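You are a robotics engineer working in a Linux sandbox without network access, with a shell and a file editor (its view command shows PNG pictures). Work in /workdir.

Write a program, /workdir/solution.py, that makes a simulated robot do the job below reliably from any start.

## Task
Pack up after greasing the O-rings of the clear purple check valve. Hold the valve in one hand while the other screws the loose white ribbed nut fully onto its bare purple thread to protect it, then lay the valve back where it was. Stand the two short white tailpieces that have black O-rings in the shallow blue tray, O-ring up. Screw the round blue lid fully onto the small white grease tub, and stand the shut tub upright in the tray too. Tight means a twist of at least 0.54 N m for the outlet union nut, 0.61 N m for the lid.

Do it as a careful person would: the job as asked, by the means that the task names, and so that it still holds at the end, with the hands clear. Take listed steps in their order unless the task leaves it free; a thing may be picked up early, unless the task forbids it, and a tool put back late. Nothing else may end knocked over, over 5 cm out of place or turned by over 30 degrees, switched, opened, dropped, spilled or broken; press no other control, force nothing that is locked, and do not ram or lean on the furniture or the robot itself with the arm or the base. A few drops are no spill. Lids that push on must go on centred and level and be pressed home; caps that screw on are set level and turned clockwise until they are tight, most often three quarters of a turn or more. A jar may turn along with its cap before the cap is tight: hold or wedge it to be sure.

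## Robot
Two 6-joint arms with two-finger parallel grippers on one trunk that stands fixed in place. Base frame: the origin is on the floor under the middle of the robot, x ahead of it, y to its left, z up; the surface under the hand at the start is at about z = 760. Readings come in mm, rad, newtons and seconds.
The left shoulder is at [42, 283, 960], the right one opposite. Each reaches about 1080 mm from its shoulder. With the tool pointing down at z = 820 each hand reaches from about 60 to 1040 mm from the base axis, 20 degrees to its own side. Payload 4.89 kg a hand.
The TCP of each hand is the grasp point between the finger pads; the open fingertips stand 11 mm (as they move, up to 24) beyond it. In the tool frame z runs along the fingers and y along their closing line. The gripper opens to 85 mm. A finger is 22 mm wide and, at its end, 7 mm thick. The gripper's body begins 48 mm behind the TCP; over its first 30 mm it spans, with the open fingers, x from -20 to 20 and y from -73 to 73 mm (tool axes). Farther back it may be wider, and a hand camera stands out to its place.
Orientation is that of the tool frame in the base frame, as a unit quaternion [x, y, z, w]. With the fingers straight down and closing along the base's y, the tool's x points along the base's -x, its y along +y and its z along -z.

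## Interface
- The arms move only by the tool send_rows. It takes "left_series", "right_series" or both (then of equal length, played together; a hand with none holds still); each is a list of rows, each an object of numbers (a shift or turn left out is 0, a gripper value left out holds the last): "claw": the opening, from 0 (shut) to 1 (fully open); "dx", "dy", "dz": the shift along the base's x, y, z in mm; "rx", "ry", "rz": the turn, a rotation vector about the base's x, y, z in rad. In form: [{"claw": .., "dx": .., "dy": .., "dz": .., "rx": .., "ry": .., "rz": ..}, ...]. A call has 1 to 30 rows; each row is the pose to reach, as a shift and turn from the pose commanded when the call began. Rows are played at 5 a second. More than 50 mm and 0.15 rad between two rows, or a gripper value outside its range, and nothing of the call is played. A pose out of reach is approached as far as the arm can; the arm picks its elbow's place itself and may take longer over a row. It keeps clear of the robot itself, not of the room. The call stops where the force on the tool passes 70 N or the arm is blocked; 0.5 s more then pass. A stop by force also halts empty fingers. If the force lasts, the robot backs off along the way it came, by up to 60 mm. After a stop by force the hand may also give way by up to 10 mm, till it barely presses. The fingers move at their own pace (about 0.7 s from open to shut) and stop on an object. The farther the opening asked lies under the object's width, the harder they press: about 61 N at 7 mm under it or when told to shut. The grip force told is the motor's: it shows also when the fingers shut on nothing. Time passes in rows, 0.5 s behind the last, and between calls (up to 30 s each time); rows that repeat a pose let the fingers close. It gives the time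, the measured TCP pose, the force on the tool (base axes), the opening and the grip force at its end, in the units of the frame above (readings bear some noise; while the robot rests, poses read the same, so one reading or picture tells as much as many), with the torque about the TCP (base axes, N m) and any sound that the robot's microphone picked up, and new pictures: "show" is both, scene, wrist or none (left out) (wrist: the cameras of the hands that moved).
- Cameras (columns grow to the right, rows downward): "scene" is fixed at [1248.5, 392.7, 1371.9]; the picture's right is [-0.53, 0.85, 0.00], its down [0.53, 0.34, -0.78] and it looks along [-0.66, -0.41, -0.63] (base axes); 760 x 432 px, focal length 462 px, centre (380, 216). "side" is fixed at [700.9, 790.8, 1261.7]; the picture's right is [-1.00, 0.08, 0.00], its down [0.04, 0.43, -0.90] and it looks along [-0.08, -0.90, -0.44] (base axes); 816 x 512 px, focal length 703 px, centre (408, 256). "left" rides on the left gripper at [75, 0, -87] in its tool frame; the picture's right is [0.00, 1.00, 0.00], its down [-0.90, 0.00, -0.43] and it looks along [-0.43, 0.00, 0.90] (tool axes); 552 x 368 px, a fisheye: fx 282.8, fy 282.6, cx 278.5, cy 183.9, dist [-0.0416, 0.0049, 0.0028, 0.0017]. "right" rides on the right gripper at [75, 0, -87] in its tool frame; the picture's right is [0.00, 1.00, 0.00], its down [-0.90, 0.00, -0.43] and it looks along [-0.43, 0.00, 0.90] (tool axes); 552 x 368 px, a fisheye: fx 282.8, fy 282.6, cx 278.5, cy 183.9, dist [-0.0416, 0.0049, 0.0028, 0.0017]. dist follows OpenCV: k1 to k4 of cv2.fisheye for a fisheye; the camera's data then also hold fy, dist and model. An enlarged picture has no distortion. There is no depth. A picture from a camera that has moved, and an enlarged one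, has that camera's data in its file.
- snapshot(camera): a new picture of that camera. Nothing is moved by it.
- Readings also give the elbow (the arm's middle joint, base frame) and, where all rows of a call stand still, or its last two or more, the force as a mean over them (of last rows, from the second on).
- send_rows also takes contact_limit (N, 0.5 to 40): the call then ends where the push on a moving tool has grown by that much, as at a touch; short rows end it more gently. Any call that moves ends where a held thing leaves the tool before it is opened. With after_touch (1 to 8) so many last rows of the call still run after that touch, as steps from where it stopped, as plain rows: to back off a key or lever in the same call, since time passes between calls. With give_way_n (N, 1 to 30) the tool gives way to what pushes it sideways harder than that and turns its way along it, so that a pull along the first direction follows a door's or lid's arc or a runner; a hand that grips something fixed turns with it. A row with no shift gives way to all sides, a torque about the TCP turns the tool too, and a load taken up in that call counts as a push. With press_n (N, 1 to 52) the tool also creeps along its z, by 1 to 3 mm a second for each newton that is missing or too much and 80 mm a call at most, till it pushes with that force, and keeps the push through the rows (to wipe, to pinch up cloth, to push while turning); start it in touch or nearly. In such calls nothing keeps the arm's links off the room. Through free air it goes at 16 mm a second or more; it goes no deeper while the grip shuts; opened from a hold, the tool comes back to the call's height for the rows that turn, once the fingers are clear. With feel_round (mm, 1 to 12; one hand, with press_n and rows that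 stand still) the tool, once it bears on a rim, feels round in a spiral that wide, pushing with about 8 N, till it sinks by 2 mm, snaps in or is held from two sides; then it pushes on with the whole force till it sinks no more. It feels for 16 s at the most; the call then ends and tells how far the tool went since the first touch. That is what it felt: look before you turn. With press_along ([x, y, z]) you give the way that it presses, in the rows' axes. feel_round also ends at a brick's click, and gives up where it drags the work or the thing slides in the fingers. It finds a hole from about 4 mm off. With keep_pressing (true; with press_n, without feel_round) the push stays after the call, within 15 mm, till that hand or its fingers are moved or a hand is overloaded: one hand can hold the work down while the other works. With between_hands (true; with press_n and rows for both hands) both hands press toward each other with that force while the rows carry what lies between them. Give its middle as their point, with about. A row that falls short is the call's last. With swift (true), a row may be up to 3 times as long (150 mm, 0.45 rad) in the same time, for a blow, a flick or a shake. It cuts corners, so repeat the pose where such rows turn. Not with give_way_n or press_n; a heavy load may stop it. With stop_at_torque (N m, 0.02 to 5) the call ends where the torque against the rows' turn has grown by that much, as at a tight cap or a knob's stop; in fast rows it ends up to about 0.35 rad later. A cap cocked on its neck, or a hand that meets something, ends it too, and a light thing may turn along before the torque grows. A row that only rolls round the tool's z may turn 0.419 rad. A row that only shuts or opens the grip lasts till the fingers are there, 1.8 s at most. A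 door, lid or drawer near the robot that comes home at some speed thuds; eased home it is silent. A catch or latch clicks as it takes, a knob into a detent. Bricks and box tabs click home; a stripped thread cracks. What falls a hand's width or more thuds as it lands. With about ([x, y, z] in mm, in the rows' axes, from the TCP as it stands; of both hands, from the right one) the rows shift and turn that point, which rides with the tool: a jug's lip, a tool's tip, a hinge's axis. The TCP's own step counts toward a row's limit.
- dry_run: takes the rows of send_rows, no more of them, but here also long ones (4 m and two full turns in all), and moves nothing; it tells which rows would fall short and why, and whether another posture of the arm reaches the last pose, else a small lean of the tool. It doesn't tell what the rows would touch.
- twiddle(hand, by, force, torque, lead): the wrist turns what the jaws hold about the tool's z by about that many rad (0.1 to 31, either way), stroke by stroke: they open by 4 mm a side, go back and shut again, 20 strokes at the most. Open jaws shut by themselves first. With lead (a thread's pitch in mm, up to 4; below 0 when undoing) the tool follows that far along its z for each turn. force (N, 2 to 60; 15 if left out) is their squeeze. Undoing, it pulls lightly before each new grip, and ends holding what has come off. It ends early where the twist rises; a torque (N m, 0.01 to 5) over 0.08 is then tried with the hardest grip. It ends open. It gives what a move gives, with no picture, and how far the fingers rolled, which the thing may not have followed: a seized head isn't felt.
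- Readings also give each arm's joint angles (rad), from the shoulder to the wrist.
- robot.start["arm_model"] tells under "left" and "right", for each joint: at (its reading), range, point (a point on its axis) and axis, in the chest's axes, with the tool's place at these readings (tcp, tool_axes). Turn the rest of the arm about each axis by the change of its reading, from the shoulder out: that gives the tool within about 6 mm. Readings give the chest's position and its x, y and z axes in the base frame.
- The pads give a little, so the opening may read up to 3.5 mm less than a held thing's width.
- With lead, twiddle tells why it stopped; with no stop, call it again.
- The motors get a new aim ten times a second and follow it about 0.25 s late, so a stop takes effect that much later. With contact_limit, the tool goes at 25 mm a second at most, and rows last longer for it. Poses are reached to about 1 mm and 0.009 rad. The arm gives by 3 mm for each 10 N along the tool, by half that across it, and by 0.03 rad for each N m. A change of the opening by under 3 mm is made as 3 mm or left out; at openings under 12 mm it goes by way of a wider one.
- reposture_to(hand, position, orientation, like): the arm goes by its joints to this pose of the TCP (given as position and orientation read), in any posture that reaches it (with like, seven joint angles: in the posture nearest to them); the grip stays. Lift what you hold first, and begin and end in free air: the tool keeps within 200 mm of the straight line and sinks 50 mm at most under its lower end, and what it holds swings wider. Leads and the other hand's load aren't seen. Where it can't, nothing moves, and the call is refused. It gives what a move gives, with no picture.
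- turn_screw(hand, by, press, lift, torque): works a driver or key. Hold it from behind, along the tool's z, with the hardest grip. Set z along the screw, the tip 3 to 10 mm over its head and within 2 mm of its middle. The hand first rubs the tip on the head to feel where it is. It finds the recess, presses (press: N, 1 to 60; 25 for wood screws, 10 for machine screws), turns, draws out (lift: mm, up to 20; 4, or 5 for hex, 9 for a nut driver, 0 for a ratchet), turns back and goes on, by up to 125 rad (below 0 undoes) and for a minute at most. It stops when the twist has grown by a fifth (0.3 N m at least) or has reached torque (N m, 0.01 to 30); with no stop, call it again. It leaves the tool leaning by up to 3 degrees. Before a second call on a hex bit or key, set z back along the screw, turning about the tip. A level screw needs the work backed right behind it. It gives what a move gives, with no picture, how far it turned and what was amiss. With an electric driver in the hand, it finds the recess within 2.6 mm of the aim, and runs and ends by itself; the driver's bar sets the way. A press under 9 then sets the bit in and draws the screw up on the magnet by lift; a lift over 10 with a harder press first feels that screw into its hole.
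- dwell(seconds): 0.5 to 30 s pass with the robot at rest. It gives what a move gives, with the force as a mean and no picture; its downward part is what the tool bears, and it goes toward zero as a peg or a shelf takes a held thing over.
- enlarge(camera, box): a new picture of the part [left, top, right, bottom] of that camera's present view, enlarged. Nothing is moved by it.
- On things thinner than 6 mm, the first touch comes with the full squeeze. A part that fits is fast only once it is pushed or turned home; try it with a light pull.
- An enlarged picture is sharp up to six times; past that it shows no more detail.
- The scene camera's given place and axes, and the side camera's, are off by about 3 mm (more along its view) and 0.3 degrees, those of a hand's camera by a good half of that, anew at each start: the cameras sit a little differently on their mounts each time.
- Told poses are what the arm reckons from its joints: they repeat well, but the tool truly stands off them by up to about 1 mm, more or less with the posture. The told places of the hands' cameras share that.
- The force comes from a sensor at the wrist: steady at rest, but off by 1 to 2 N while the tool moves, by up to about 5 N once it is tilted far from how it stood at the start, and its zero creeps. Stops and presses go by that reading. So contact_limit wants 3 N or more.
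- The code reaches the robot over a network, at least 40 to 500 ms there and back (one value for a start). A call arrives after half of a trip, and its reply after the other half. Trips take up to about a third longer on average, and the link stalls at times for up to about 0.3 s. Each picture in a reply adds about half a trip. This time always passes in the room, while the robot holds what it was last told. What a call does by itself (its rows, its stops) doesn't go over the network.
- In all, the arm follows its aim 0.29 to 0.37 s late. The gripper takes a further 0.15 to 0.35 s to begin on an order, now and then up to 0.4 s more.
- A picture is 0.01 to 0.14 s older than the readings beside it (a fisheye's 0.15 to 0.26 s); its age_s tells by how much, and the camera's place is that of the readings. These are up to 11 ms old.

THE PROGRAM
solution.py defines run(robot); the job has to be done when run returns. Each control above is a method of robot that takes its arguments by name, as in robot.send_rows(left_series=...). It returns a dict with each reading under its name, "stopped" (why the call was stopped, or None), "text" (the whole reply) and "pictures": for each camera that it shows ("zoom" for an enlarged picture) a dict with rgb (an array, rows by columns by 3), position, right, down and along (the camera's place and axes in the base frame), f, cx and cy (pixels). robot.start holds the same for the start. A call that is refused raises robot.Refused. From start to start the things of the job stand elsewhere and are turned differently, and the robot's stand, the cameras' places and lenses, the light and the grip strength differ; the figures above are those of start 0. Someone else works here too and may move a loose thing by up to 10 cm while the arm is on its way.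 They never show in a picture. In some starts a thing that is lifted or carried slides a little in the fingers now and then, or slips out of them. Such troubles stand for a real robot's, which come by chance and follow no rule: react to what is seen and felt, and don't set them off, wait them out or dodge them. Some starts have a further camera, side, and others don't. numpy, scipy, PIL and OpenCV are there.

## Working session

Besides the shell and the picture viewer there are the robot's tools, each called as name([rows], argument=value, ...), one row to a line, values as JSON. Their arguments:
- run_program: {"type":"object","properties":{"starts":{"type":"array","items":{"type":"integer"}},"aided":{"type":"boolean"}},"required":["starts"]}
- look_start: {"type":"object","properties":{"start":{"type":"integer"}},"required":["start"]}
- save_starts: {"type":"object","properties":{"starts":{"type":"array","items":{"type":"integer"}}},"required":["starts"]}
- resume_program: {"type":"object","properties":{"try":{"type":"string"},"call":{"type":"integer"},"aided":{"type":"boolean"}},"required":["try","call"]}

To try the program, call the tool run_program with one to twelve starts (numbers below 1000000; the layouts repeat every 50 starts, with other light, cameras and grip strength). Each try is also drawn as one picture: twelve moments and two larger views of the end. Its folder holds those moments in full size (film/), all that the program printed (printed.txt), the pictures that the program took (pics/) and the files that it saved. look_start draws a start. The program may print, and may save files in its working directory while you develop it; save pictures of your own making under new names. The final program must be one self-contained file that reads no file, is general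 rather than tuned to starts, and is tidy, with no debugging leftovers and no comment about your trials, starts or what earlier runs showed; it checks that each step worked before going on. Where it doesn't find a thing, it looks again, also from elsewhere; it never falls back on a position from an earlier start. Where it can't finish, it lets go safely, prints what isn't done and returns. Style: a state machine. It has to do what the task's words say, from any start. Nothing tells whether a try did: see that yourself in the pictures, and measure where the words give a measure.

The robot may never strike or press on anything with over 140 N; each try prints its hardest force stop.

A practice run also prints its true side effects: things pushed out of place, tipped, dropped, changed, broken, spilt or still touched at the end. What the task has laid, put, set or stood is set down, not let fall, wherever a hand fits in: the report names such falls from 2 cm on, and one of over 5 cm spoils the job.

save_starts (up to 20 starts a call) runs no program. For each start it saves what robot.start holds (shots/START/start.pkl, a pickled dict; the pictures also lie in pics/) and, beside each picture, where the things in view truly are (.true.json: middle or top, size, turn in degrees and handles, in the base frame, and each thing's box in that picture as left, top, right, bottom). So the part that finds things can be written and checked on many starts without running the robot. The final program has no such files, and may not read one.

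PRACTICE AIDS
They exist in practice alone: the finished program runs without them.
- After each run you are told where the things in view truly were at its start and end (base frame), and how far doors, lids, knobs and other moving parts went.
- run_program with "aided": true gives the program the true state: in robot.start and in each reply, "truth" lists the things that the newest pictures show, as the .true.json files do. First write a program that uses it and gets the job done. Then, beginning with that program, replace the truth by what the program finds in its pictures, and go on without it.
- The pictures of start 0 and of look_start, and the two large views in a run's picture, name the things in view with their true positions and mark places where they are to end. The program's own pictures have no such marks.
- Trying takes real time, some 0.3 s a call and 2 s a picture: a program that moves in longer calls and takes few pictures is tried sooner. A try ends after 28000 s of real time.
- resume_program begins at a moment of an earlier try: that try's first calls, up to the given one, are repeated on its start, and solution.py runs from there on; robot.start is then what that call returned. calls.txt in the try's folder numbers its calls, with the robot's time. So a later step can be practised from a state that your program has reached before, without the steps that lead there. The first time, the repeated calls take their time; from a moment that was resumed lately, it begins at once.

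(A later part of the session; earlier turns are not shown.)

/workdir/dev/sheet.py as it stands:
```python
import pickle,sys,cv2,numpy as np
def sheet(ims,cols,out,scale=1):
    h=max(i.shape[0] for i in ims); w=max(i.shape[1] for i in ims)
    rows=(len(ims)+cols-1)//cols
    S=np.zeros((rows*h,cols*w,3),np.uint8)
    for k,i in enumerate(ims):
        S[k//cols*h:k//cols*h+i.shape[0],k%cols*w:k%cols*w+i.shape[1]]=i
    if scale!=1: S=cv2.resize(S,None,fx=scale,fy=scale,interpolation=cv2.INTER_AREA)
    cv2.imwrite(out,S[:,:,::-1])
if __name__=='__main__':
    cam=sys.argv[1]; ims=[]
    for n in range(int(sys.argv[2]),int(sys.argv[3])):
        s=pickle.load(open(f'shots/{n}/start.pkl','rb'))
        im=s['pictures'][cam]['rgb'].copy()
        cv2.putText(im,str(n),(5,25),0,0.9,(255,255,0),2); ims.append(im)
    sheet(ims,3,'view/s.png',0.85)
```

View /workdir/view/a.png

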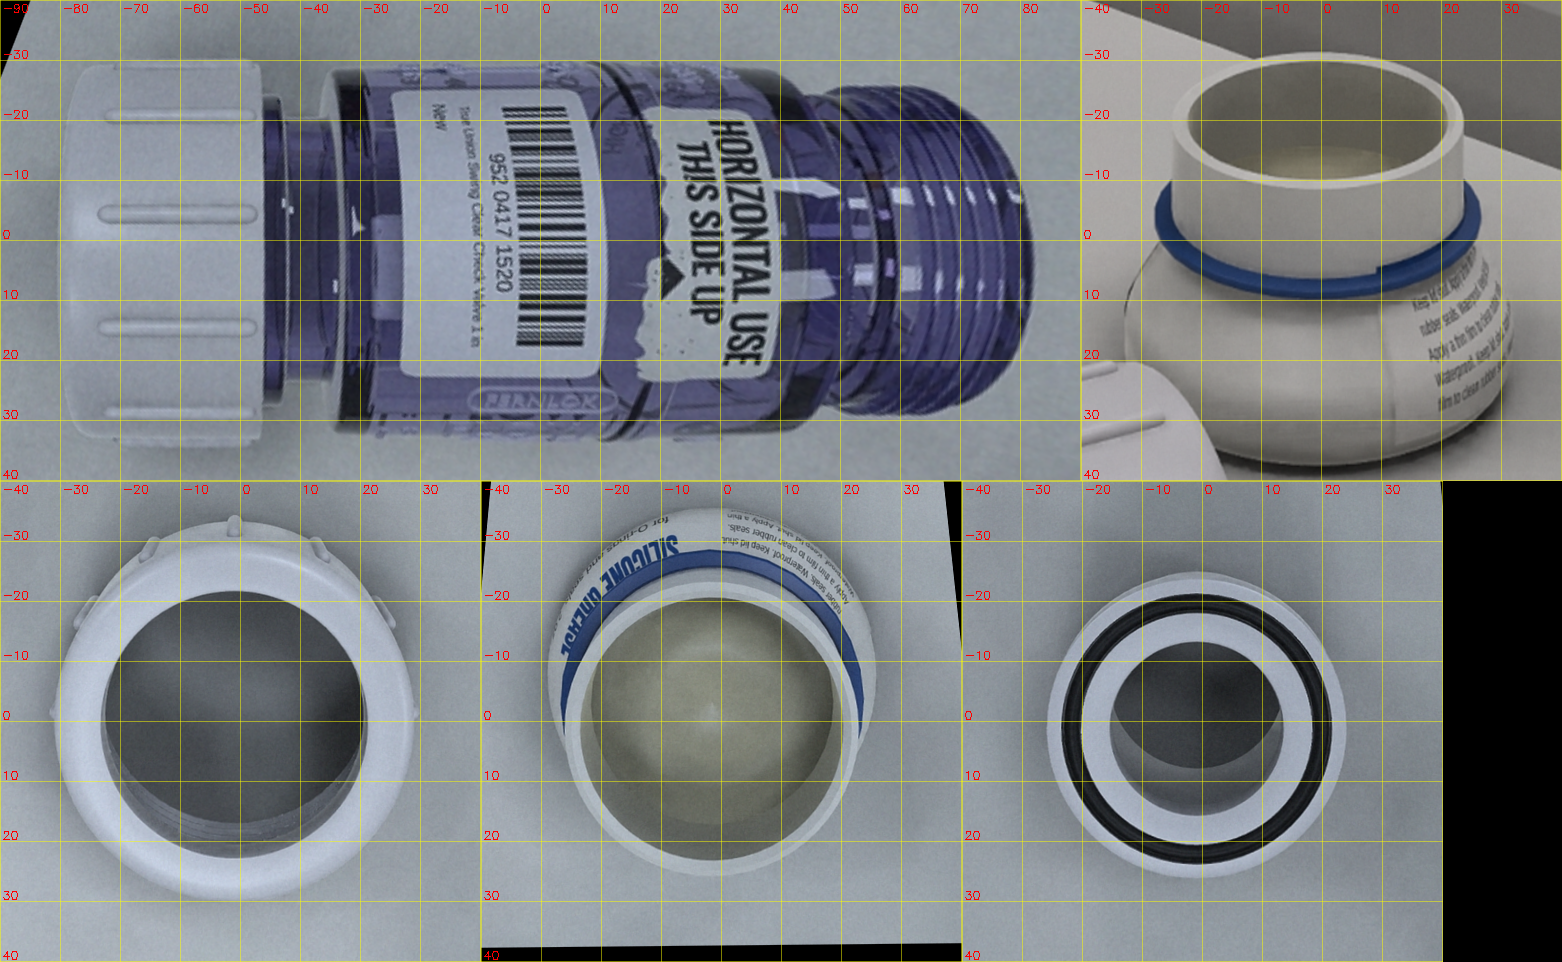

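```bash
cd /workdir
cat > dev/base.py <<'E'
import numpy as np, pickle
from scipy.spatial.transform import Rotation as Rot
Z = np.array([0., 0., 1.])
DOWN = np.diag([-1., 1., -1.])
def rot(v):
    return Rot.from_rotvec(v).as_matrix()
def rotvec(m):
    return Rot.from_matrix(m).as_rotvec()
def aim(yaw, tilt=0., flip=False):
    """fingers lean by tilt toward the heading yaw; the camera is behind, or ahead if flip"""
    m = rot(Z*yaw) @ rot([0, -tilt, 0]) @ DOWN
    return m @ rot(Z*np.pi) if flip else m
class Kin:
    def __init__(s, model, chest, axes):
        keep = [i for i, a in enumerate(model['axis']) if np.any(a)]
        s.keep = keep
        A = np.array(axes).T
        s.at = np.array(model['at'])[keep]; s.range = np.array(model['range'])[keep]
        s.point = np.array(model['point'])[keep] @ A.T + chest
        s.axis = np.array(model['axis'])[keep] @ A.T; s.axis /= np.linalg.norm(s.axis, axis=1)[:, None]
        s.tcp = A @ model['tcp'] + chest; s.R = Rot.from_matrix(A @ np.array(model['tool_axes']).T).as_matrix()
    def fk(s, q):
        R = np.eye(3); t = np.zeros(3); pts = []; ax = []
        for m, p, a in zip(rot(s.axis*(q-s.at)[:, None]), s.point, s.axis):
            pts.append(R@p+t); ax.append(R@a)
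            t = t+R@(p-m@p); R = R@m
        return R@s.tcp+t, R@s.R, np.array(pts), np.array(ax)
    def ik(s, p, R, q):
        q = np.array(q, float)
        for _ in range(60):
            p0, R0, pts, ax = s.fk(q)
            e = np.r_[(p-p0)/300, rotvec(R@R0.T)]
            if np.abs(e).max() < 5e-4:
                q[5] = (q[5]+np.pi) % (2*np.pi)-np.pi
                return q
            J = np.vstack([np.cross(ax, p0-pts).T/300, ax.T])
            d = np.linalg.solve(J.T@J+1e-4*np.eye(6), J.T@e)
            q += d*min(1, 0.5/np.abs(d).max())
            q[2] = max(q[2], 0.05)
        return None
class Bot:
    def __init__(s, robot):
        s.robot = robot; s.r = robot.start; s.truth = {}
        m = robot.start.get('arm_model') or pickle.load(open('/workdir/shots/0/start.pkl','rb'))['arm_model']
        s.kin = {h: Kin(m[h], np.array(s.r['chest position']), s.r['chest axes']) for h in ('left', 'right')}
        s.note(s.r)
    def note(s, r):
        if 'left_position' in r: s.r = r
        t = r.get('truth')
        if t:
            for x in (t['things'] if isinstance(t, dict) else t): s.truth[x['name']] = x
        return r
    def pose(s, h):
        return np.array(s.r[h+'_position']), Rot.from_quat(s.r[h+'_orientation']).as_matrix()
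    def q(s, h):
        return np.array(s.r[h+'_joint angles'])[s.kin[h].keep]
    def log(s, tag, h):
        r = s.r; extra = [l for l in r['text'].split('\n') if not l.startswith(('left', 'right', 'chest', 'time_s'))]
        print(f"[{tag}] t={r['time_s']} {h} p={r[h+'_position']} F={r[h+'_ft_force']} T={r[h+'_ft_torque']} o={r[h+'_opening']} g={r[h+'_grip_force']} q={np.round(s.q(h),2).tolist()} stop={r['stopped']} {extra}")
    def rows(s, h, rows, tag='rows', **kw):
        r = s.note(s.robot.send_rows(**{h+'_series': rows}, **kw)); s.log(tag, h); return r
    def move(s, h, p, R=None, step=45., turn=0.13, claw=None, tag='move', **kw):
        p0, R0 = s.pose(h); p = np.array(p, float); R = R0 if R is None else R
        k = s.kin[h]; q0 = s.q(h); q1 = k.ik(p, R, q0)
        if q1 is None: raise RuntimeError('no ik %s' % p)
        if np.linalg.norm(rotvec(R@R0.T)) < 0.6:
            ori = lambda u: rot(u*rotvec(R@R0.T))@R0; ang = np.linalg.norm(rotvec(R@R0.T))
        else:
            ori = lambda u: k.fk(q0+u*(q1-q0))[1] if u < 1 else R
            us = np.linspace(0, 1, 21); ms = [ori(u) for u in us]
            ang = 20*max(np.linalg.norm(rotvec(b@a.T)) for a, b in zip(ms, ms[1:]))
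        n = int(max(1, np.ceil(np.linalg.norm(p-p0)/step), np.ceil(ang/turn)))
        path = [(p0+(p-p0)*i/n, ori(i/n)) for i in range(1, n+1)]
        while path:
            part, path = path[:29], path[29:]
            a, B = s.pose(h)
            rows = [dict(zip(('dx', 'dy', 'dz', 'rx', 'ry', 'rz'), map(float, np.r_[x-a, rotvec(m@B.T)]))) for x, m in part]
            if claw is not None:
                for w in rows: w['claw'] = claw
            r = s.rows(h, rows+rows[-1:], tag, **kw)
            if r['stopped']: break
        return r
    def claw(s, h, c):
        return s.rows(h, [{'claw': c}]*3, 'claw')
    def roll(s, h, ang, step=0.3, **kw):
        z = s.pose(h)[1][:, 2]; n = int(np.ceil(abs(ang)/step))
        return s.rows(h, [dict(zip(('rx', 'ry', 'rz'), map(float, z*ang*i/n))) for i in range(1, n+1)], 'roll', **kw)
    def snap(s, c):
        return s.note(s.robot.snapshot(camera=c))['pictures'][c]
    def zoom(s, c, pic, P, mm):
        d = np.asarray(P, float)-pic['position']; x, y, z = d@pic['right'], d@pic['down'], d@pic['along']
        if 'dist' in pic:
            r = np.hypot(x, y)+1e-9; th = np.arctan2(r, z); k = pic['dist']; td = th*(1+k[0]*th**2+k[1]*th**4)
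            u, v = pic['cx']+pic['f']*td*x/r, pic['cy']+pic['f']*td*y/r
        else: u, v = pic['cx']+pic['f']*x/z, pic['cy']+pic['f']*y/z
        w = mm*pic['f']/np.linalg.norm(d); H, W = pic['rgb'].shape[:2]
        return s.note(s.robot.enlarge(camera=c, box=[int(max(0, u-w)), int(max(0, v-w)), int(min(W, u+w)), int(min(H, v+w))]))['pictures']['zoom']
    def tr(s, *names):
        for n in names:
            t = s.truth.get(n); print('   TRUTH', t and {k: v for k, v in t.items() if k != 'box'})
E
cat > dev/e1.py <<'E'
def run(robot):
    b = Bot(robot); L, R_ = 'left', 'right'
    V = np.array([691., -54, 790.5]); yaw = np.radians(21); ax = np.array([np.cos(yaw), np.sin(yaw), 0])
    N = np.array([863., -85, 760])
    G = V+10*ax
    b.move(L, G+100*Z, aim(yaw)); b.move(L, G, step=30); b.claw(L, 0)
    b.move(L, G+160*Z, step=25)
    W = np.array([640., 20, 960])
    b.move(L, W, aim(np.radians(-35), np.pi/2), show='both')
    side = robot.start['pictures']['side']
    b.zoom('side', side, W, 200); b.tr('clear check valve')
    top = W+55*Z
    b.move(R_, top+[20, 0, 90], aim(0), show='wrist'); b.zoom(R_, b.r['pictures'][R_], top, 50)
    b.move(R_, [N[0], N[1], 1100], aim(np.radians(20))) if 0 else None
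    b.move(R_, [780, -150, 1080], aim(np.radians(20)))
    b.move(R_, N+120*Z); b.move(R_, N+23*Z, step=30); b.claw(R_, 0)
    b.move(R_, N+120*Z, step=25, show='wrist'); b.zoom(R_, b.r['pictures'][R_], b.pose(R_)[0], 50)
    b.move(R_, [780, -150, 1080])
    b.move(R_, top+[0, 0, 60], aim(0), show='both'); b.zoom(R_, b.r['pictures'][R_], top+30*Z, 60)
    b.tr('clear check valve', 'outlet union nut')
    b.roll(R_, -2.2)
    b.move(R_, top+[0, 0, 30])
    b.zoom('side', side, top, 70)
    b.move(R_, top+[0, 0, 0], step=4, contact_limit=6); b.log('', L)
    b.zoom('side', side, top, 70); b.tr('clear check valve', 'outlet union nut')
    b.roll(R_, 5.0, step=0.2, press_n=8, stop_at_torque=0.9); b.log('', L)
    b.zoom('side', side, top, 70); b.tr('clear check valve', 'outlet union nut')
    b.note(robot.twiddle(hand=R_, by=12, force=30, torque=0.9, lead=3)); b.log('twiddle', R_); b.log('', L)
    b.zoom('side', side, top, 70); b.tr('clear check valve', 'outlet union nut')
E
cat dev/base.py dev/e1.py > solution.py
```

```text
(no output)
```

run_program(starts=[0], aided=true)

```text
start 0: the program ran to its end; ended at 101 s after 26 calls; force stops 0; side effects: valve was pushed out of place; valve is still touched; picture: runs/004_start0/film.png
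truly, at the start (base frame, mm): clear check valve middle [691.0, -54.0, 791.0], turned 111.0 degrees; outlet tailpiece middle [820.0, -184.0, 776.0], turned 45.0 degrees; parts tray top [942.0, 82.0, 764.0], turned -135.0 degrees; inlet tailpiece middle [707.0, 99.0, 776.0], turned 45.0 degrees; grease tub middle [586.0, -197.0, 781.0], turned -44.0 degrees; lid middle [587.0, 120.0, 767.0], turned 45.0 degrees; inlet union nut middle [634.0, -76.0, 791.0], turned -69.0 degrees; outlet o-ring middle [820.0, -184.0, 791.0], turned 45.0 degrees; desk sign back leaf middle [756.0, 212.0, 807.0], turned to 0.0 degrees (shut -20.0, open 0.0); inlet o-ring middle [707.0, 99.0, 791.0], turned 45.0 degrees; red desk sign middle [766.0, 194.0, 807.0], turned 29.0 degrees; outlet union nut middle [863.0, -85.0, 774.0], turned 45.0 degrees
truly, at the end (base frame, mm): clear check valve middle [640.0, 20.0, 948.0], turned 55.0 degrees; outlet tailpiece middle [820.0, -184.0, 776.0], turned 45.0 degrees; parts tray top [942.0, 82.0, 764.0], turned -135.0 degrees; inlet tailpiece middle [707.0, 99.0, 776.0], turned 45.0 degrees; grease tub middle [586.0, -197.0, 781.0], turned -44.0 degrees; outlet union nut middle [641.0, 20.0, 1012.0], turned -86.0 degrees; inlet union nut middle [640.0, 20.0, 887.0], turned -125.0 degrees; inlet o-ring middle [707.0, 99.0, 791.0], turned 45.0 degrees; lid middle [587.0, 120.0, 767.0], turned 45.0 degrees; red desk sign middle [766.0, 194.0, 807.0], turned 29.0 degrees; desk sign back leaf middle [756.0, 212.0, 807.0], turned to 0.0 degrees (shut -20.0, open 0.0); outlet o-ring middle [820.0, -184.0, 791.0], turned 45.0 degrees; blue parts tray middle [942.0, 82.0, 770.0], turned -135.0 degrees
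truly, parts that move: desk sign back leaf turns from -20 (shut) to 0 (open) degrees: 0 at the start, 0 to 0 on the way, 0 at the end; valve flap turns from 0 (shut) to 50 (open) degrees: -0 at the start, -0 to -0 on the way, -0 at the end
29.8] F=[0.3, 0.3, 0.4] T=[-0.1, 0.03, 0.01] o=61.2 g=55.7 q=[0.46, 0.56, 1.13, 1.69, 1.57, -1.74] stop=stopped in row 7 (right hand): the force on the tool changed by as much as was asked; the commanded pose now lies on the row's line, as far along as the tool got ["stopped in row 7 (right hand): the force on the tool changed by as much as was asked; the commanded pose now lies on the row's line, as far along as the tool got"]
[] t=39.1 left p=[640.3, 19.9, 958.9] F=[3.1, -1.6, -1.4] T=[0.14, 0.22, -0.11] o=60.5 g=59.6 q=[0.3, 0.87, 1.97, 4.4, 1.26, -0.0] stop=stopped in row 7 (right hand): the force on the tool changed by as much as was asked; the commanded pose now lies on the row's line, as far along as the tool got ["stopped in row 7 (right hand): the force on the tool changed by as much as was asked; the commanded pose now lies on the row's line, as far along as the tool got"]
   TRUTH {'name': 'clear check valve', 'centre': [641.0, 20.0, 949.0], 'size': [61.0, 61.0, 192.0], 'yaw': 55.0, 'tilt': 0, 'foot_top_z': [852.0, 1045.0]}
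   TRUTH {'name': 'outlet union nut', 'centre': [639.0, 21.0, 1027.0], 'size': [61.0, 61.0, 29.0], 'yaw': 156.0, 'tilt': 0, 'foot_top_z': [1012.0, 1041.0]}
[roll] t=45.3 right p=[641.5, 20.1, 1019.8] F=[3.1, 1.9, 7.2] T=[0.15, 0.17, 0.08] o=61.2 g=56.0 q=[0.46, 0.57, 1.15, 1.72, 1.56, 3.06] stop=None []
[] t=45.3 left p=[639.4, 19.6, 957.5] F=[0.4, -3.3, -7.0] T=[0.19, -0.04, -0.24] o=60.5 g=60.4 q=[0.3, 0.87, 1.97, 4.4, 1.26, -0.01] stop=None []
   TRUTH {'name': 'clear check valve', 'centre': [640.0, 20.0, 947.0], 'size': [61.0, 61.0, 192.0], 'yaw': 55.0, 'tilt': 0, 'foot_top_z': [851.0, 1043.0]}
   TRUTH {'name': 'outlet union nut', 'centre': [640.0, 19.0, 1017.0], 'size': [61.0, 61.0, 29.0], 'yaw': -119.0, 'tilt': 0, 'foot_top_z': [1002.0, 1032.0]}
[twiddle] t=100.7 right p=[641.0, 20.1, 1016.2] F=[-0.2, -0.7, 0.0] T=[0.08, -0.01, 0.02] o=76.0 g=0.2 q=[0.46, 0.57, 1.15, 1.72, 1.56, 2.48] stop=None ['fingers rolled: 12.008', 'strokes: 5']
[] t=100.7 left p=[640.2, 20.0, 958.9] F=[3.2, -1.2, -0.1] T=[0.15, 0.31, -0.13] o=60.5 g=59.7 q=[0.3, 0.87, 1.97, 4.4, 1.26, -0.0] stop=None ['fingers rolled: 12.008', 'strokes: 5']
   TRUTH {'name': 'clear check valve', 'centre': [640.0, 20.0, 948.0], 'size': [61.0, 61.0, 192.0], 'yaw': 55.0, 'tilt': 0, 'foot_top_z': [852.0, 1044.0]}
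   TRUTH {'name': 'outlet union nut', 'centre': [641.0, 20.0, 1012.0], 'size': [61.0, 61.0, 29.0], 'yaw': -86.0, 'tilt': 0, 'foot_top_z': [998.0, 1027.0]}
```

```bash
cd /workdir; cut -c1-230 runs/004_start0/printed.txt | head -24; cat runs/004_start0/calls.txt | tr '\n' ';'; cat > dev/pics.py <<'E'
import sys,glob,cv2
sys.path.insert(0,'/workdir/dev')
from sheet import sheet
d=glob.glob(f'/workdir/runs/{sys.argv[1]}*')[0]; cols=int(sys.argv[2]); H=int(sys.argv[3]); ims=[]
for pat in sys.argv[4:]:
    for f in sorted(glob.glob(f'{d}/{pat}.png')) or sorted(glob.glob(f'{d}/pics/{pat}.png')):
        im=cv2.imread(f)[:,:,::-1]; im=cv2.resize(im,None,fx=H/im.shape[0],fy=H/im.shape[0],interpolation=cv2.INTER_AREA).copy()
        cv2.putText(im,f.split('/')[-1][:-4],(4,16),0,0.5,(255,255,0),1); ims.append(im)
sheet(ims,cols,'/workdir/view/a.png'); print(len(ims))
E
python3 dev/pics.py 004 3 340 '*zoom' '0[0-9][1-9]_left'
```

```text
[move] t=2.9 left p=[700.0, -50.2, 890.1] F=[0.2, 0.6, -0.4] T=[-0.1, 0.03, -0.02] o=85.1 g=0.0 q=[0.46, 0.82, 1.06, 1.88, 1.57, 0.83] stop=None []
[move] t=4.7 left p=[700.3, -50.0, 790.8] F=[0.3, 0.1, 0.4] T=[-0.01, 0.03, 0.0] o=85.1 g=0.1 q=[0.46, 0.92, 1.14, 2.06, 1.57, 0.83] stop=None []
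[claw] t=6.9 left p=[700.3, -50.0, 791.1] F=[0.1, -0.1, 0.1] T=[0.06, -0.03, 0.01] o=60.5 g=60.0 q=[0.46, 0.92, 1.15, 2.06, 1.57, 0.83] stop=None []
[move] t=9.3 left p=[700.9, -50.8, 950.2] F=[-0.7, 0.6, -2.6] T=[-0.06, -0.14, -0.04] o=60.5 g=60.2 q=[0.46, 0.78, 0.98, 1.75, 1.57, 0.83] stop=None []
[move] t=13.6 left p=[640.2, 19.7, 960.3] F=[3.0, -1.3, 0.2] T=[0.15, 0.27, -0.11] o=60.5 g=60.5 q=[0.3, 0.87, 1.96, 4.41, 1.26, 0.0] stop=None []
   TRUTH {'name': 'clear check valve', 'centre': [641.0, 20.0, 950.0], 'size': [61.0, 61.0, 192.0], 'yaw': 55.0, 'tilt': 0, 'foot_top_z': [854.0, 1046.0]}
[move] t=16.8 right p=[659.9, 20.0, 1105.1] F=[0.1, -0.4, -0.2] T=[0.05, 0.01, 0.0] o=85.1 g=0.0 q=[0.45, 0.61, 0.87, 1.48, 1.57, 0.45] stop=None []
[move] t=19.4 right p=[779.8, -150.1, 1079.5] F=[-0.2, 0.0, -0.3] T=[-0.01, 0.0, 0.01] o=85.1 g=0.0 q=[0.18, 0.68, 0.82, 1.49, 1.57, -0.17] stop=None []
[move] t=21.7 right p=[863.9, -84.7, 880.0] F=[0.0, -0.6, 0.7] T=[0.06, -0.01, 0.03] o=85.1 g=0.1 q=[0.24, 1.06, 0.62, 1.68, 1.57, -0.11] stop=None []
[move] t=23.6 right p=[862.1, -85.5, 783.5] F=[0.1, 0.5, 0.3] T=[-0.06, 0.03, 0.03] o=85.1 g=0.0 q=[0.24, 1.13, 0.74, 1.87, 1.57, -0.11] stop=None []
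[claw] t=25.6 right p=[862.3, -85.6, 783.9] F=[0.2, 0.3, 2.7] T=[0.0, 0.02, 0.03] o=62.5 g=60.1 q=[0.24, 1.13, 0.74, 1.87, 1.57, -0.11] stop=None []
[move] t=27.5 right p=[862.8, -84.8, 879.1] F=[-0.1, -0.3, -0.9] T=[0.04, -0.02, -0.01] o=62.5 g=60.3 q=[0.24, 1.06, 0.63, 1.69, 1.57, -0.11] stop=None []
[move] t=30.2 right p=[780.5, -149.6, 1080.2] F=[-0.1, 0.3, -0.5] T=[-0.03, -0.01, -0.02] o=62.5 g=60.2 q=[0.18, 0.68, 0.81, 1.49, 1.57, -0.16] stop=None []
[move] t=32.3 right p=[639.6, 19.8, 1075.3] F=[0.2, -0.4, -0.2] T=[0.06, 0.02, 0.02] o=62.5 g=60.1 q=[0.46, 0.55, 1.03, 1.58, 1.57, 0.46] stop=None []
   TRUTH {'name': 'clear check valve', 'centre': [641.0, 20.0, 950.0], 'size': [61.0, 61.0, 192.0], 'yaw': 55.0, 'tilt': 0, 'foot_top_z': [854.0, 1046.0]}
   TRUTH {'name': 'outlet union nut', 'centre': [640.0, 19.0, 1066.0], 'size': [61.0, 61.0, 29.0], 'yaw': 25.0, 'tilt': 0, 'foot_top_z': [1051.0, 1081.0]}
[roll] t=35.4 right p=[640.4, 19.7, 1074.8] F=[0.2, -0.1, -0.4] T=[-0.01, 0.03, 0.01] o=61.2 g=55.3 q=[0.46, 0.56, 1.03, 1.58, 1.57, -1.74] stop=None []
[move] t=36.6 right p=[639.1, 20.2, 1045.9] F=[0.2, -0.1, -0.4] T=[0.0, 0.02, 0.03] o=61.2 g=55.3 q=[0.46, 0.56, 1.1, 1.65, 1.57, -1.74] stop=None []
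[move] t=39.1 right p=[639.8, 20.3, 1029.8] F=[0.3, 0.3, 0.4] T=[-0.1, 0.03, 0.01] o=61.2 g=55.7 q=[0.46, 0.56, 1.13, 1.69, 1.57, -1.74] stop=stopped in row 7 (right hand): the force on the tool changed by as much as was asked; th
[] t=39.1 left p=[640.3, 19.9, 958.9] F=[3.1, -1.6, -1.4] T=[0.14, 0.22, -0.11] o=60.5 g=59.6 q=[0.3, 0.87, 1.97, 4.4, 1.26, -0.0] stop=stopped in row 7 (right hand): the force on the tool changed by as much as was asked; the comm
   TRUTH {'name': 'clear check valve', 'centre': [641.0, 20.0, 949.0], 'size': [61.0, 61.0, 192.0], 'yaw': 55.0, 'tilt': 0, 'foot_top_z': [852.0, 1045.0]}
   TRUTH {'name': 'outlet union nut', 'centre': [639.0, 21.0, 1027.0], 'size': [61.0, 61.0, 29.0], 'yaw': 156.0, 'tilt': 0, 'foot_top_z': [1012.0, 1041.0]}
[roll] t=45.3 right p=[641.5, 20.1, 1019.8] F=[3.1, 1.9, 7.2] T=[0.15, 0.17, 0.08] o=61.2 g=56.0 q=[0.46, 0.57, 1.15, 1.72, 1.56, 3.06] stop=None []
[] t=45.3 left p=[639.4, 19.6, 957.5] F=[0.4, -3.3, -7.0] T=[0.19, -0.04, -0.24] o=60.5 g=60.4 q=[0.3, 0.87, 1.97, 4.4, 1.26, -0.01] stop=None []
1 2.9 s send_rows;2 4.7 s send_rows;3 6.9 s send_rows;4 9.3 s send_rows;5 13.6 s send_rows;6 14.0 s enlarge;7 16.8 s send_rows;8 17.1 s enlarge;9 19.4 s send_rows;10 21.7 s send_rows;11 23.6 s send_rows;12 25.6 s send_rows;13 27.5 s send_rows;14 27.8 s enlarge;15 30.2 s send_rows;16 32.3 s send_rows;17 32.7 s enlarge;18 35.4 s send_rows;19 36.6 s send_rows;20 36.9 s enlarge;21 39.1 s send_rows;22 39.3 s enlarge;23 45.3 s send_rows;24 45.5 s enlarge;25 100.7 s twiddle;26 100.9 s enlarge;9
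```

View /workdir/view/a.png

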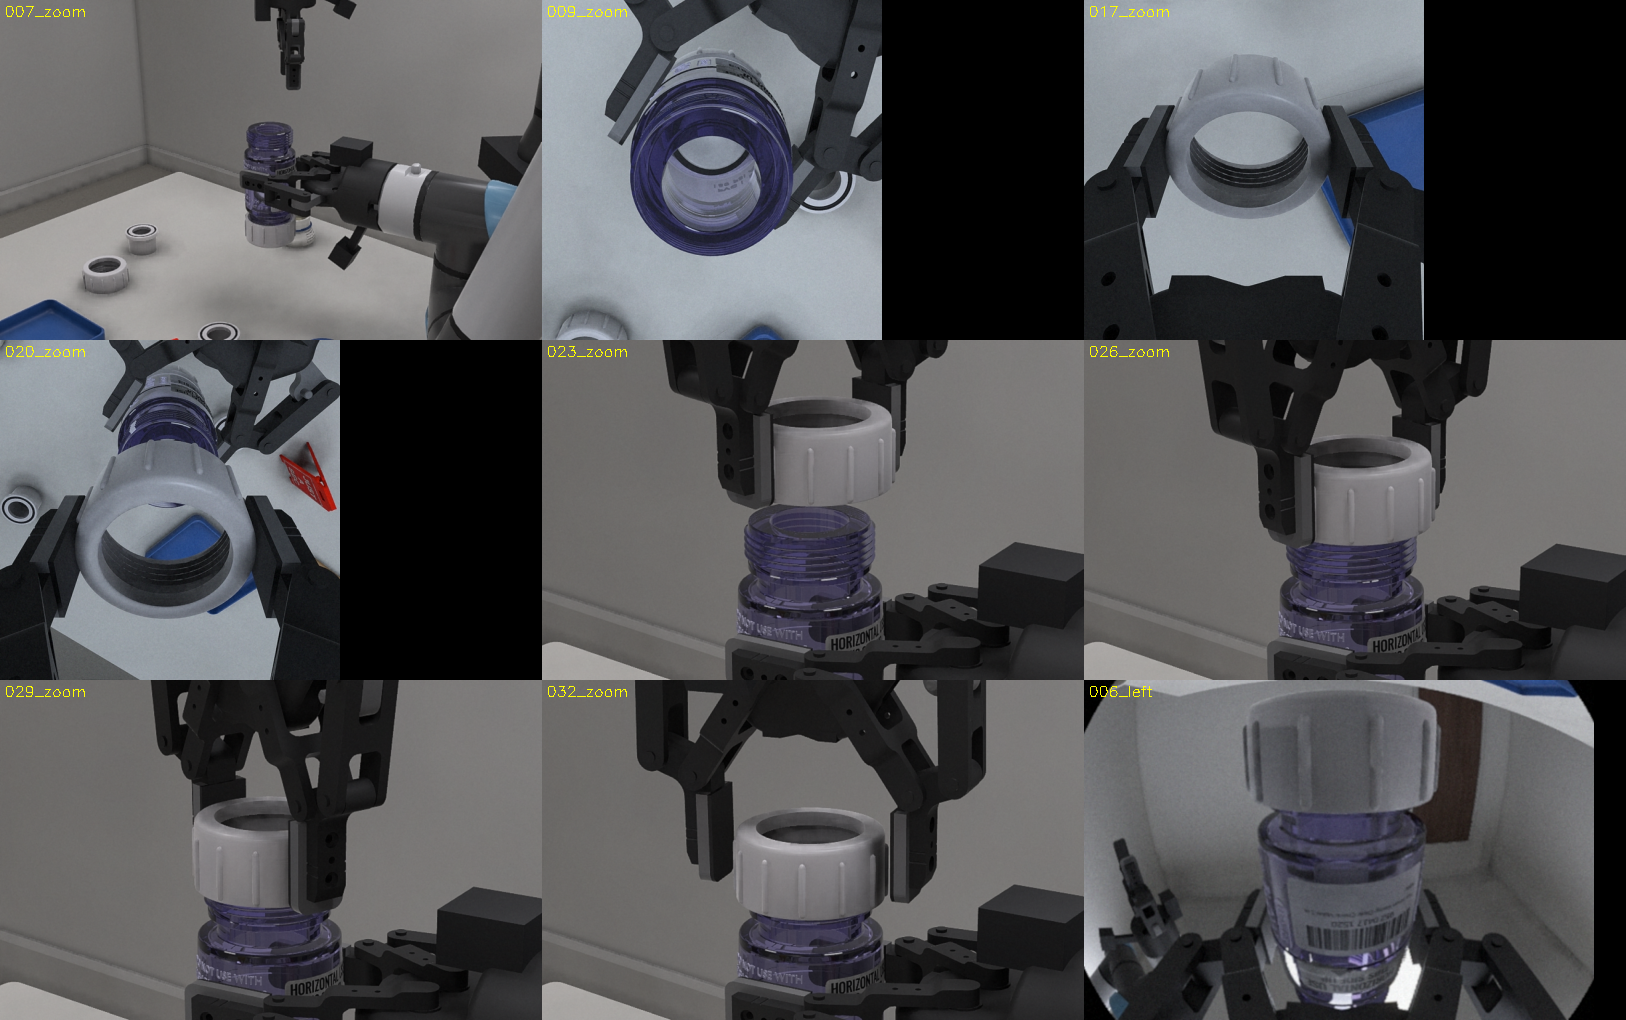

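```bash
cd /workdir; sed -i 's/stop={r\[.stopped.\]} {extra}/{extra}/' dev/base.py; cat > dev/e2.py <<'E'
def run(robot):
    b = Bot(robot); L, R_ = 'left', 'right'
    side = b.snap('side'); top=np.array([640.,20,1015])
    for k in range(2):
        r=b.note(robot.twiddle(hand=R_, by=12, force=30, torque=0.8, lead=3)); b.log('twiddle', R_); b.log('', L)
        print({k:v for k,v in r.items() if not k.startswith(('left','right','chest','text','truth'))})
        b.zoom('side', side, top, 70); b.tr('clear check valve', 'outlet union nut')
        if r['fingers rolled']<11: break
    b.claw(R_,0)
    for k in range(6):
        b.roll(R_, 0.05, step=0.05); b.log('', L)
    b.zoom('side', side, top, 70); b.tr('clear check valve', 'outlet union nut')
    print(b.truth['outlet union nut'], b.truth['inlet union nut'])
E
cat dev/base.py dev/e2.py > solution.py
```

```text
(no output)
```

resume_program(try="runs/004_start0", call=25, aided=true)

```text
start 0: the program ran to its end; ended at 150 s after 11 calls; force stops 0; side effects: valve was pushed out of place; valve is still touched; outlet nut is still touched; picture: runs/005_start0/film.png
truly, at the start (base frame, mm): clear check valve middle [691.0, -54.0, 791.0], turned 111.0 degrees; outlet tailpiece middle [820.0, -184.0, 776.0], turned 45.0 degrees; parts tray top [942.0, 82.0, 764.0], turned -135.0 degrees; inlet tailpiece middle [707.0, 99.0, 776.0], turned 45.0 degrees; grease tub middle [586.0, -197.0, 781.0], turned -44.0 degrees; lid middle [587.0, 120.0, 767.0], turned 45.0 degrees; inlet union nut middle [634.0, -76.0, 791.0], turned -69.0 degrees; outlet o-ring middle [820.0, -184.0, 791.0], turned 45.0 degrees; desk sign back leaf middle [756.0, 212.0, 807.0], turned to 0.0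 degrees (shut -20.0, open 0.0); inlet o-ring middle [707.0, 99.0, 791.0], turned 45.0 degrees; red desk sign middle [766.0, 194.0, 807.0], turned 29.0 degrees; outlet union nut middle [863.0, -85.0, 774.0], turned 45.0 degrees
truly, at the end (base frame, mm): clear check valve middle [639.0, 21.0, 947.0], turned 43.0 degrees; outlet tailpiece middle [820.0, -184.0, 776.0], turned 45.0 degrees; parts tray top [942.0, 82.0, 764.0], turned -135.0 degrees; inlet tailpiece middle [707.0, 99.0, 776.0], turned 45.0 degrees; grease tub middle [586.0, -197.0, 781.0], turned -44.0 degrees; outlet union nut middle [640.0, 21.0, 1009.0], turned -111.0 degrees; inlet union nut middle [638.0, 21.0, 886.0], turned -137.0 degrees; inlet o-ring middle [707.0, 99.0, 791.0], turned 45.0 degrees; lid middle [587.0, 120.0, 767.0], turned 45.0 degrees; red desk sign middle [766.0, 194.0, 807.0], turned 29.0 degrees; desk sign back leaf middle [756.0, 212.0, 807.0], turned to 0.0 degrees (shut -20.0, open 0.0); outlet o-ring middle [820.0, -184.0, 791.0], turned 45.0 degrees; blue parts tray middle [942.0, 82.0, 770.0], turned -135.0 degrees
truly, parts that move: desk sign back leaf turns from -20 (shut) to 0 (open) degrees: 0 at the start, 0 to 0 on the way, 0 at the end
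1009.0], 'size': [61.0, 61.0, 29.0], 'yaw': -97.0, 'tilt': 1, 'foot_top_z': [994.0, 1024.0]}
[claw] t=143.1 right p=[640.8, 20.3, 1014.6] F=[-1.0, 0.2, 0.5] T=[-0.06, -0.1, 0.02] o=61.6 g=59.6 q=[0.46, 0.57, 1.15, 1.71, 1.56, 1.61] []
[roll] t=144.4 right p=[640.5, 20.0, 1014.6] F=[-0.8, -0.4, 0.5] T=[-0.08, -0.2, 0.81] o=61.6 g=60.1 q=[0.46, 0.57, 1.15, 1.71, 1.56, 1.64] []
[] t=144.4 left p=[640.3, 19.7, 958.3] F=[3.6, -1.4, -0.6] T=[0.14, 0.46, -0.86] o=59.9 g=58.9 q=[0.29, 0.87, 1.96, 4.4, 1.23, 0.0] []
[roll] t=145.5 right p=[640.5, 20.0, 1014.7] F=[-1.3, -0.7, 2.9] T=[-0.12, -0.1, 1.02] o=61.6 g=59.8 q=[0.46, 0.57, 1.15, 1.71, 1.56, 1.68] []
[] t=145.5 left p=[640.0, 19.2, 958.4] F=[4.2, -0.9, -3.6] T=[0.08, 0.29, -1.05] o=59.9 g=58.8 q=[0.3, 0.87, 1.96, 4.4, 1.25, 0.0] []
[roll] t=146.6 right p=[640.4, 19.8, 1014.8] F=[-1.1, -1.4, 3.2] T=[0.06, 0.03, 1.02] o=61.6 g=59.8 q=[0.46, 0.57, 1.15, 1.71, 1.56, 1.73] []
[] t=146.6 left p=[639.9, 19.0, 958.5] F=[4.2, -1.1, -3.6] T=[0.0, 0.17, -1.05] o=59.9 g=58.8 q=[0.3, 0.87, 1.96, 4.4, 1.25, 0.0] []
[roll] t=147.8 right p=[640.2, 20.1, 1014.7] F=[-1.7, -1.3, 2.8] T=[0.05, 0.07, 1.24] o=61.6 g=60.6 q=[0.46, 0.57, 1.15, 1.71, 1.56, 1.77] []
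[] t=147.8 left p=[640.1, 18.9, 958.5] F=[5.1, -0.9, -3.6] T=[0.03, 0.26, -1.33] o=59.9 g=58.9 q=[0.3, 0.87, 1.96, 4.4, 1.24, 0.0] []
[roll] t=148.9 right p=[640.5, 20.5, 1014.9] F=[-3.3, -2.4, 2.2] T=[-0.02, -0.03, 1.41] o=61.6 g=60.1 q=[0.46, 0.58, 1.14, 1.7, 1.56, 1.82] []
[] t=148.9 left p=[640.3, 19.1, 958.6] F=[6.3, 0.2, -3.1] T=[-0.02, 0.32, -1.49] o=59.9 g=58.1 q=[0.3, 0.87, 1.96, 4.4, 1.23, 0.0] []
[roll] t=149.9 right p=[640.4, 20.1, 1015.0] F=[-3.0, -2.4, 1.9] T=[0.04, -0.03, 1.57] o=61.6 g=59.5 q=[0.46, 0.57, 1.15, 1.71, 1.56, 1.86] []
[] t=149.9 left p=[640.0, 18.9, 958.9] F=[6.7, 0.7, -2.5] T=[-0.01, 0.34, -1.77] o=60.5 g=58.3 q=[0.29, 0.87, 1.96, 4.4, 1.22, 0.0] []
   TRUTH {'name': 'clear check valve', 'centre': [639.0, 21.0, 947.0], 'size': [61.0, 61.0, 192.0], 'yaw': 43.0, 'tilt': 1, 'foot_top_z': [851.0, 1044.0]}
   TRUTH {'name': 'outlet union nut', 'centre': [640.0, 21.0, 1009.0], 'size': [61.0, 61.0, 29.0], 'yaw': -111.0, 'tilt': 1, 'foot_top_z': [994.0, 1024.0]}
{'name': 'outlet union nut', 'centre': [640.0, 21.0, 1009.0], 'size': [61.0, 61.0, 29.0], 'yaw': -111.0, 'tilt': 1, 'foot_top_z': [994.0, 1024.0]} {'name': 'inlet union nut', 'centre': [638.0, 20.0, 886.0], 'size': [61.0, 61.0, 29.0], 'yaw': -137.0, 'tilt': 179, 'foot_top_z': [871.0, 901.0]}
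```

```bash
cd /workdir; cut -c1-330 runs/005_start0/printed.txt | head -11
```

```text
[twiddle] t=140.7 right p=[640.8, 20.4, 1014.2] F=[-0.2, 0.0, 0.0] T=[-0.01, -0.02, 0.02] o=76.0 g=0.0 q=[0.46, 0.57, 1.15, 1.72, 1.56, 1.61] ['fingers rolled: 5.463', 'strokes: 4', 'stopped: the twist at the wrist rose to the torque asked for']
[] t=140.7 left p=[640.5, 20.0, 958.4] F=[3.7, -2.1, -0.8] T=[0.08, 0.22, -0.09] o=59.9 g=58.9 q=[0.3, 0.87, 1.96, 4.4, 1.26, -0.0] ['fingers rolled: 5.463', 'strokes: 4', 'stopped: the twist at the wrist rose to the torque asked for']
{'stopped': 'the twist at the wrist rose to the torque asked for', 'time_s': 140.7, 'fingers rolled': 5.463, 'strokes': 4, 'pictures': {}}
   TRUTH {'name': 'clear check valve', 'centre': [640.0, 21.0, 947.0], 'size': [61.0, 61.0, 192.0], 'yaw': 51.0, 'tilt': 1, 'foot_top_z': [851.0, 1044.0]}
   TRUTH {'name': 'outlet union nut', 'centre': [640.0, 20.0, 1009.0], 'size': [61.0, 61.0, 29.0], 'yaw': -97.0, 'tilt': 1, 'foot_top_z': [994.0, 1024.0]}
[claw] t=143.1 right p=[640.8, 20.3, 1014.6] F=[-1.0, 0.2, 0.5] T=[-0.06, -0.1, 0.02] o=61.6 g=59.6 q=[0.46, 0.57, 1.15, 1.71, 1.56, 1.61] []
[roll] t=144.4 right p=[640.5, 20.0, 1014.6] F=[-0.8, -0.4, 0.5] T=[-0.08, -0.2, 0.81] o=61.6 g=60.1 q=[0.46, 0.57, 1.15, 1.71, 1.56, 1.64] []
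[] t=144.4 left p=[640.3, 19.7, 958.3] F=[3.6, -1.4, -0.6] T=[0.14, 0.46, -0.86] o=59.9 g=58.9 q=[0.29, 0.87, 1.96, 4.4, 1.23, 0.0] []
[roll] t=145.5 right p=[640.5, 20.0, 1014.7] F=[-1.3, -0.7, 2.9] T=[-0.12, -0.1, 1.02] o=61.6 g=59.8 q=[0.46, 0.57, 1.15, 1.71, 1.56, 1.68] []
[] t=145.5 left p=[640.0, 19.2, 958.4] F=[4.2, -0.9, -3.6] T=[0.08, 0.29, -1.05] o=59.9 g=58.8 q=[0.3, 0.87, 1.96, 4.4, 1.25, 0.0] []
[roll] t=146.6 right p=[640.4, 19.8, 1014.8] F=[-1.1, -1.4, 3.2] T=[0.06, 0.03, 1.02] o=61.6 g=59.8 q=[0.46, 0.57, 1.15, 1.71, 1.56, 1.73] []
```

```bash
cd /workdir
cat > dev/e3.py <<'E'
def run(robot):
    b = Bot(robot); L, R_ = 'left', 'right'
    side = robot.start['pictures']['side']
    lid=np.array(b.truth['lid']['centre']); lid[2]=760
    tub=np.array(b.truth['grease tub']['centre']); tub[2]=760
    h = L if tub[1]>-100 else R_
    b.move(h, lid+120*Z, aim(0), show='wrist'); b.tr('lid'); lid[:2]=b.truth['lid']['centre'][:2]
    b.move(h, lid+22.5*Z, step=30); b.claw(h, 0)
    b.move(h, lid+110*Z, step=25, show='wrist'); b.tr('lid'); b.zoom(h, b.r['pictures'][h], b.pose(h)[0]-10*Z, 50)
    b.move(h, tub+110*Z, aim(0), show='wrist'); b.tr('lid', 'grease tub'); tub[:2]=b.truth['grease tub']['centre'][:2]
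    q6=b.q(h)[5]; s=1 if h==R_ else -1
    b.roll(h, -2.8-s*q6, step=0.4)
    b.move(h, tub+72*Z)
    b.move(h, tub+45*Z, step=4, contact_limit=6)
    b.zoom('side', side, tub+40*Z, 60); b.tr('lid', 'grease tub')
    for k in range(4):
        b.roll(h, 1.35, step=0.15, press_n=10 if k<2 else 30, stop_at_torque=0.8)
        b.zoom('side', side, tub+40*Z, 60); b.tr('lid', 'grease tub')
    b.roll(h, 0.3, step=0.04, press_n=50, stop_at_torque=0.9)
    b.zoom('side', side, tub+40*Z, 60); b.tr('lid', 'grease tub')
E
sed -i "s/print('   TRUTH', t and .*/print('   TRUTH', n, t and (t.get('centre'), t.get('yaw'), t.get('tilt'), t.get('foot_top_z')))/" dev/base.py
cat dev/base.py dev/e3.py > solution.py
```

```text
(no output)
```

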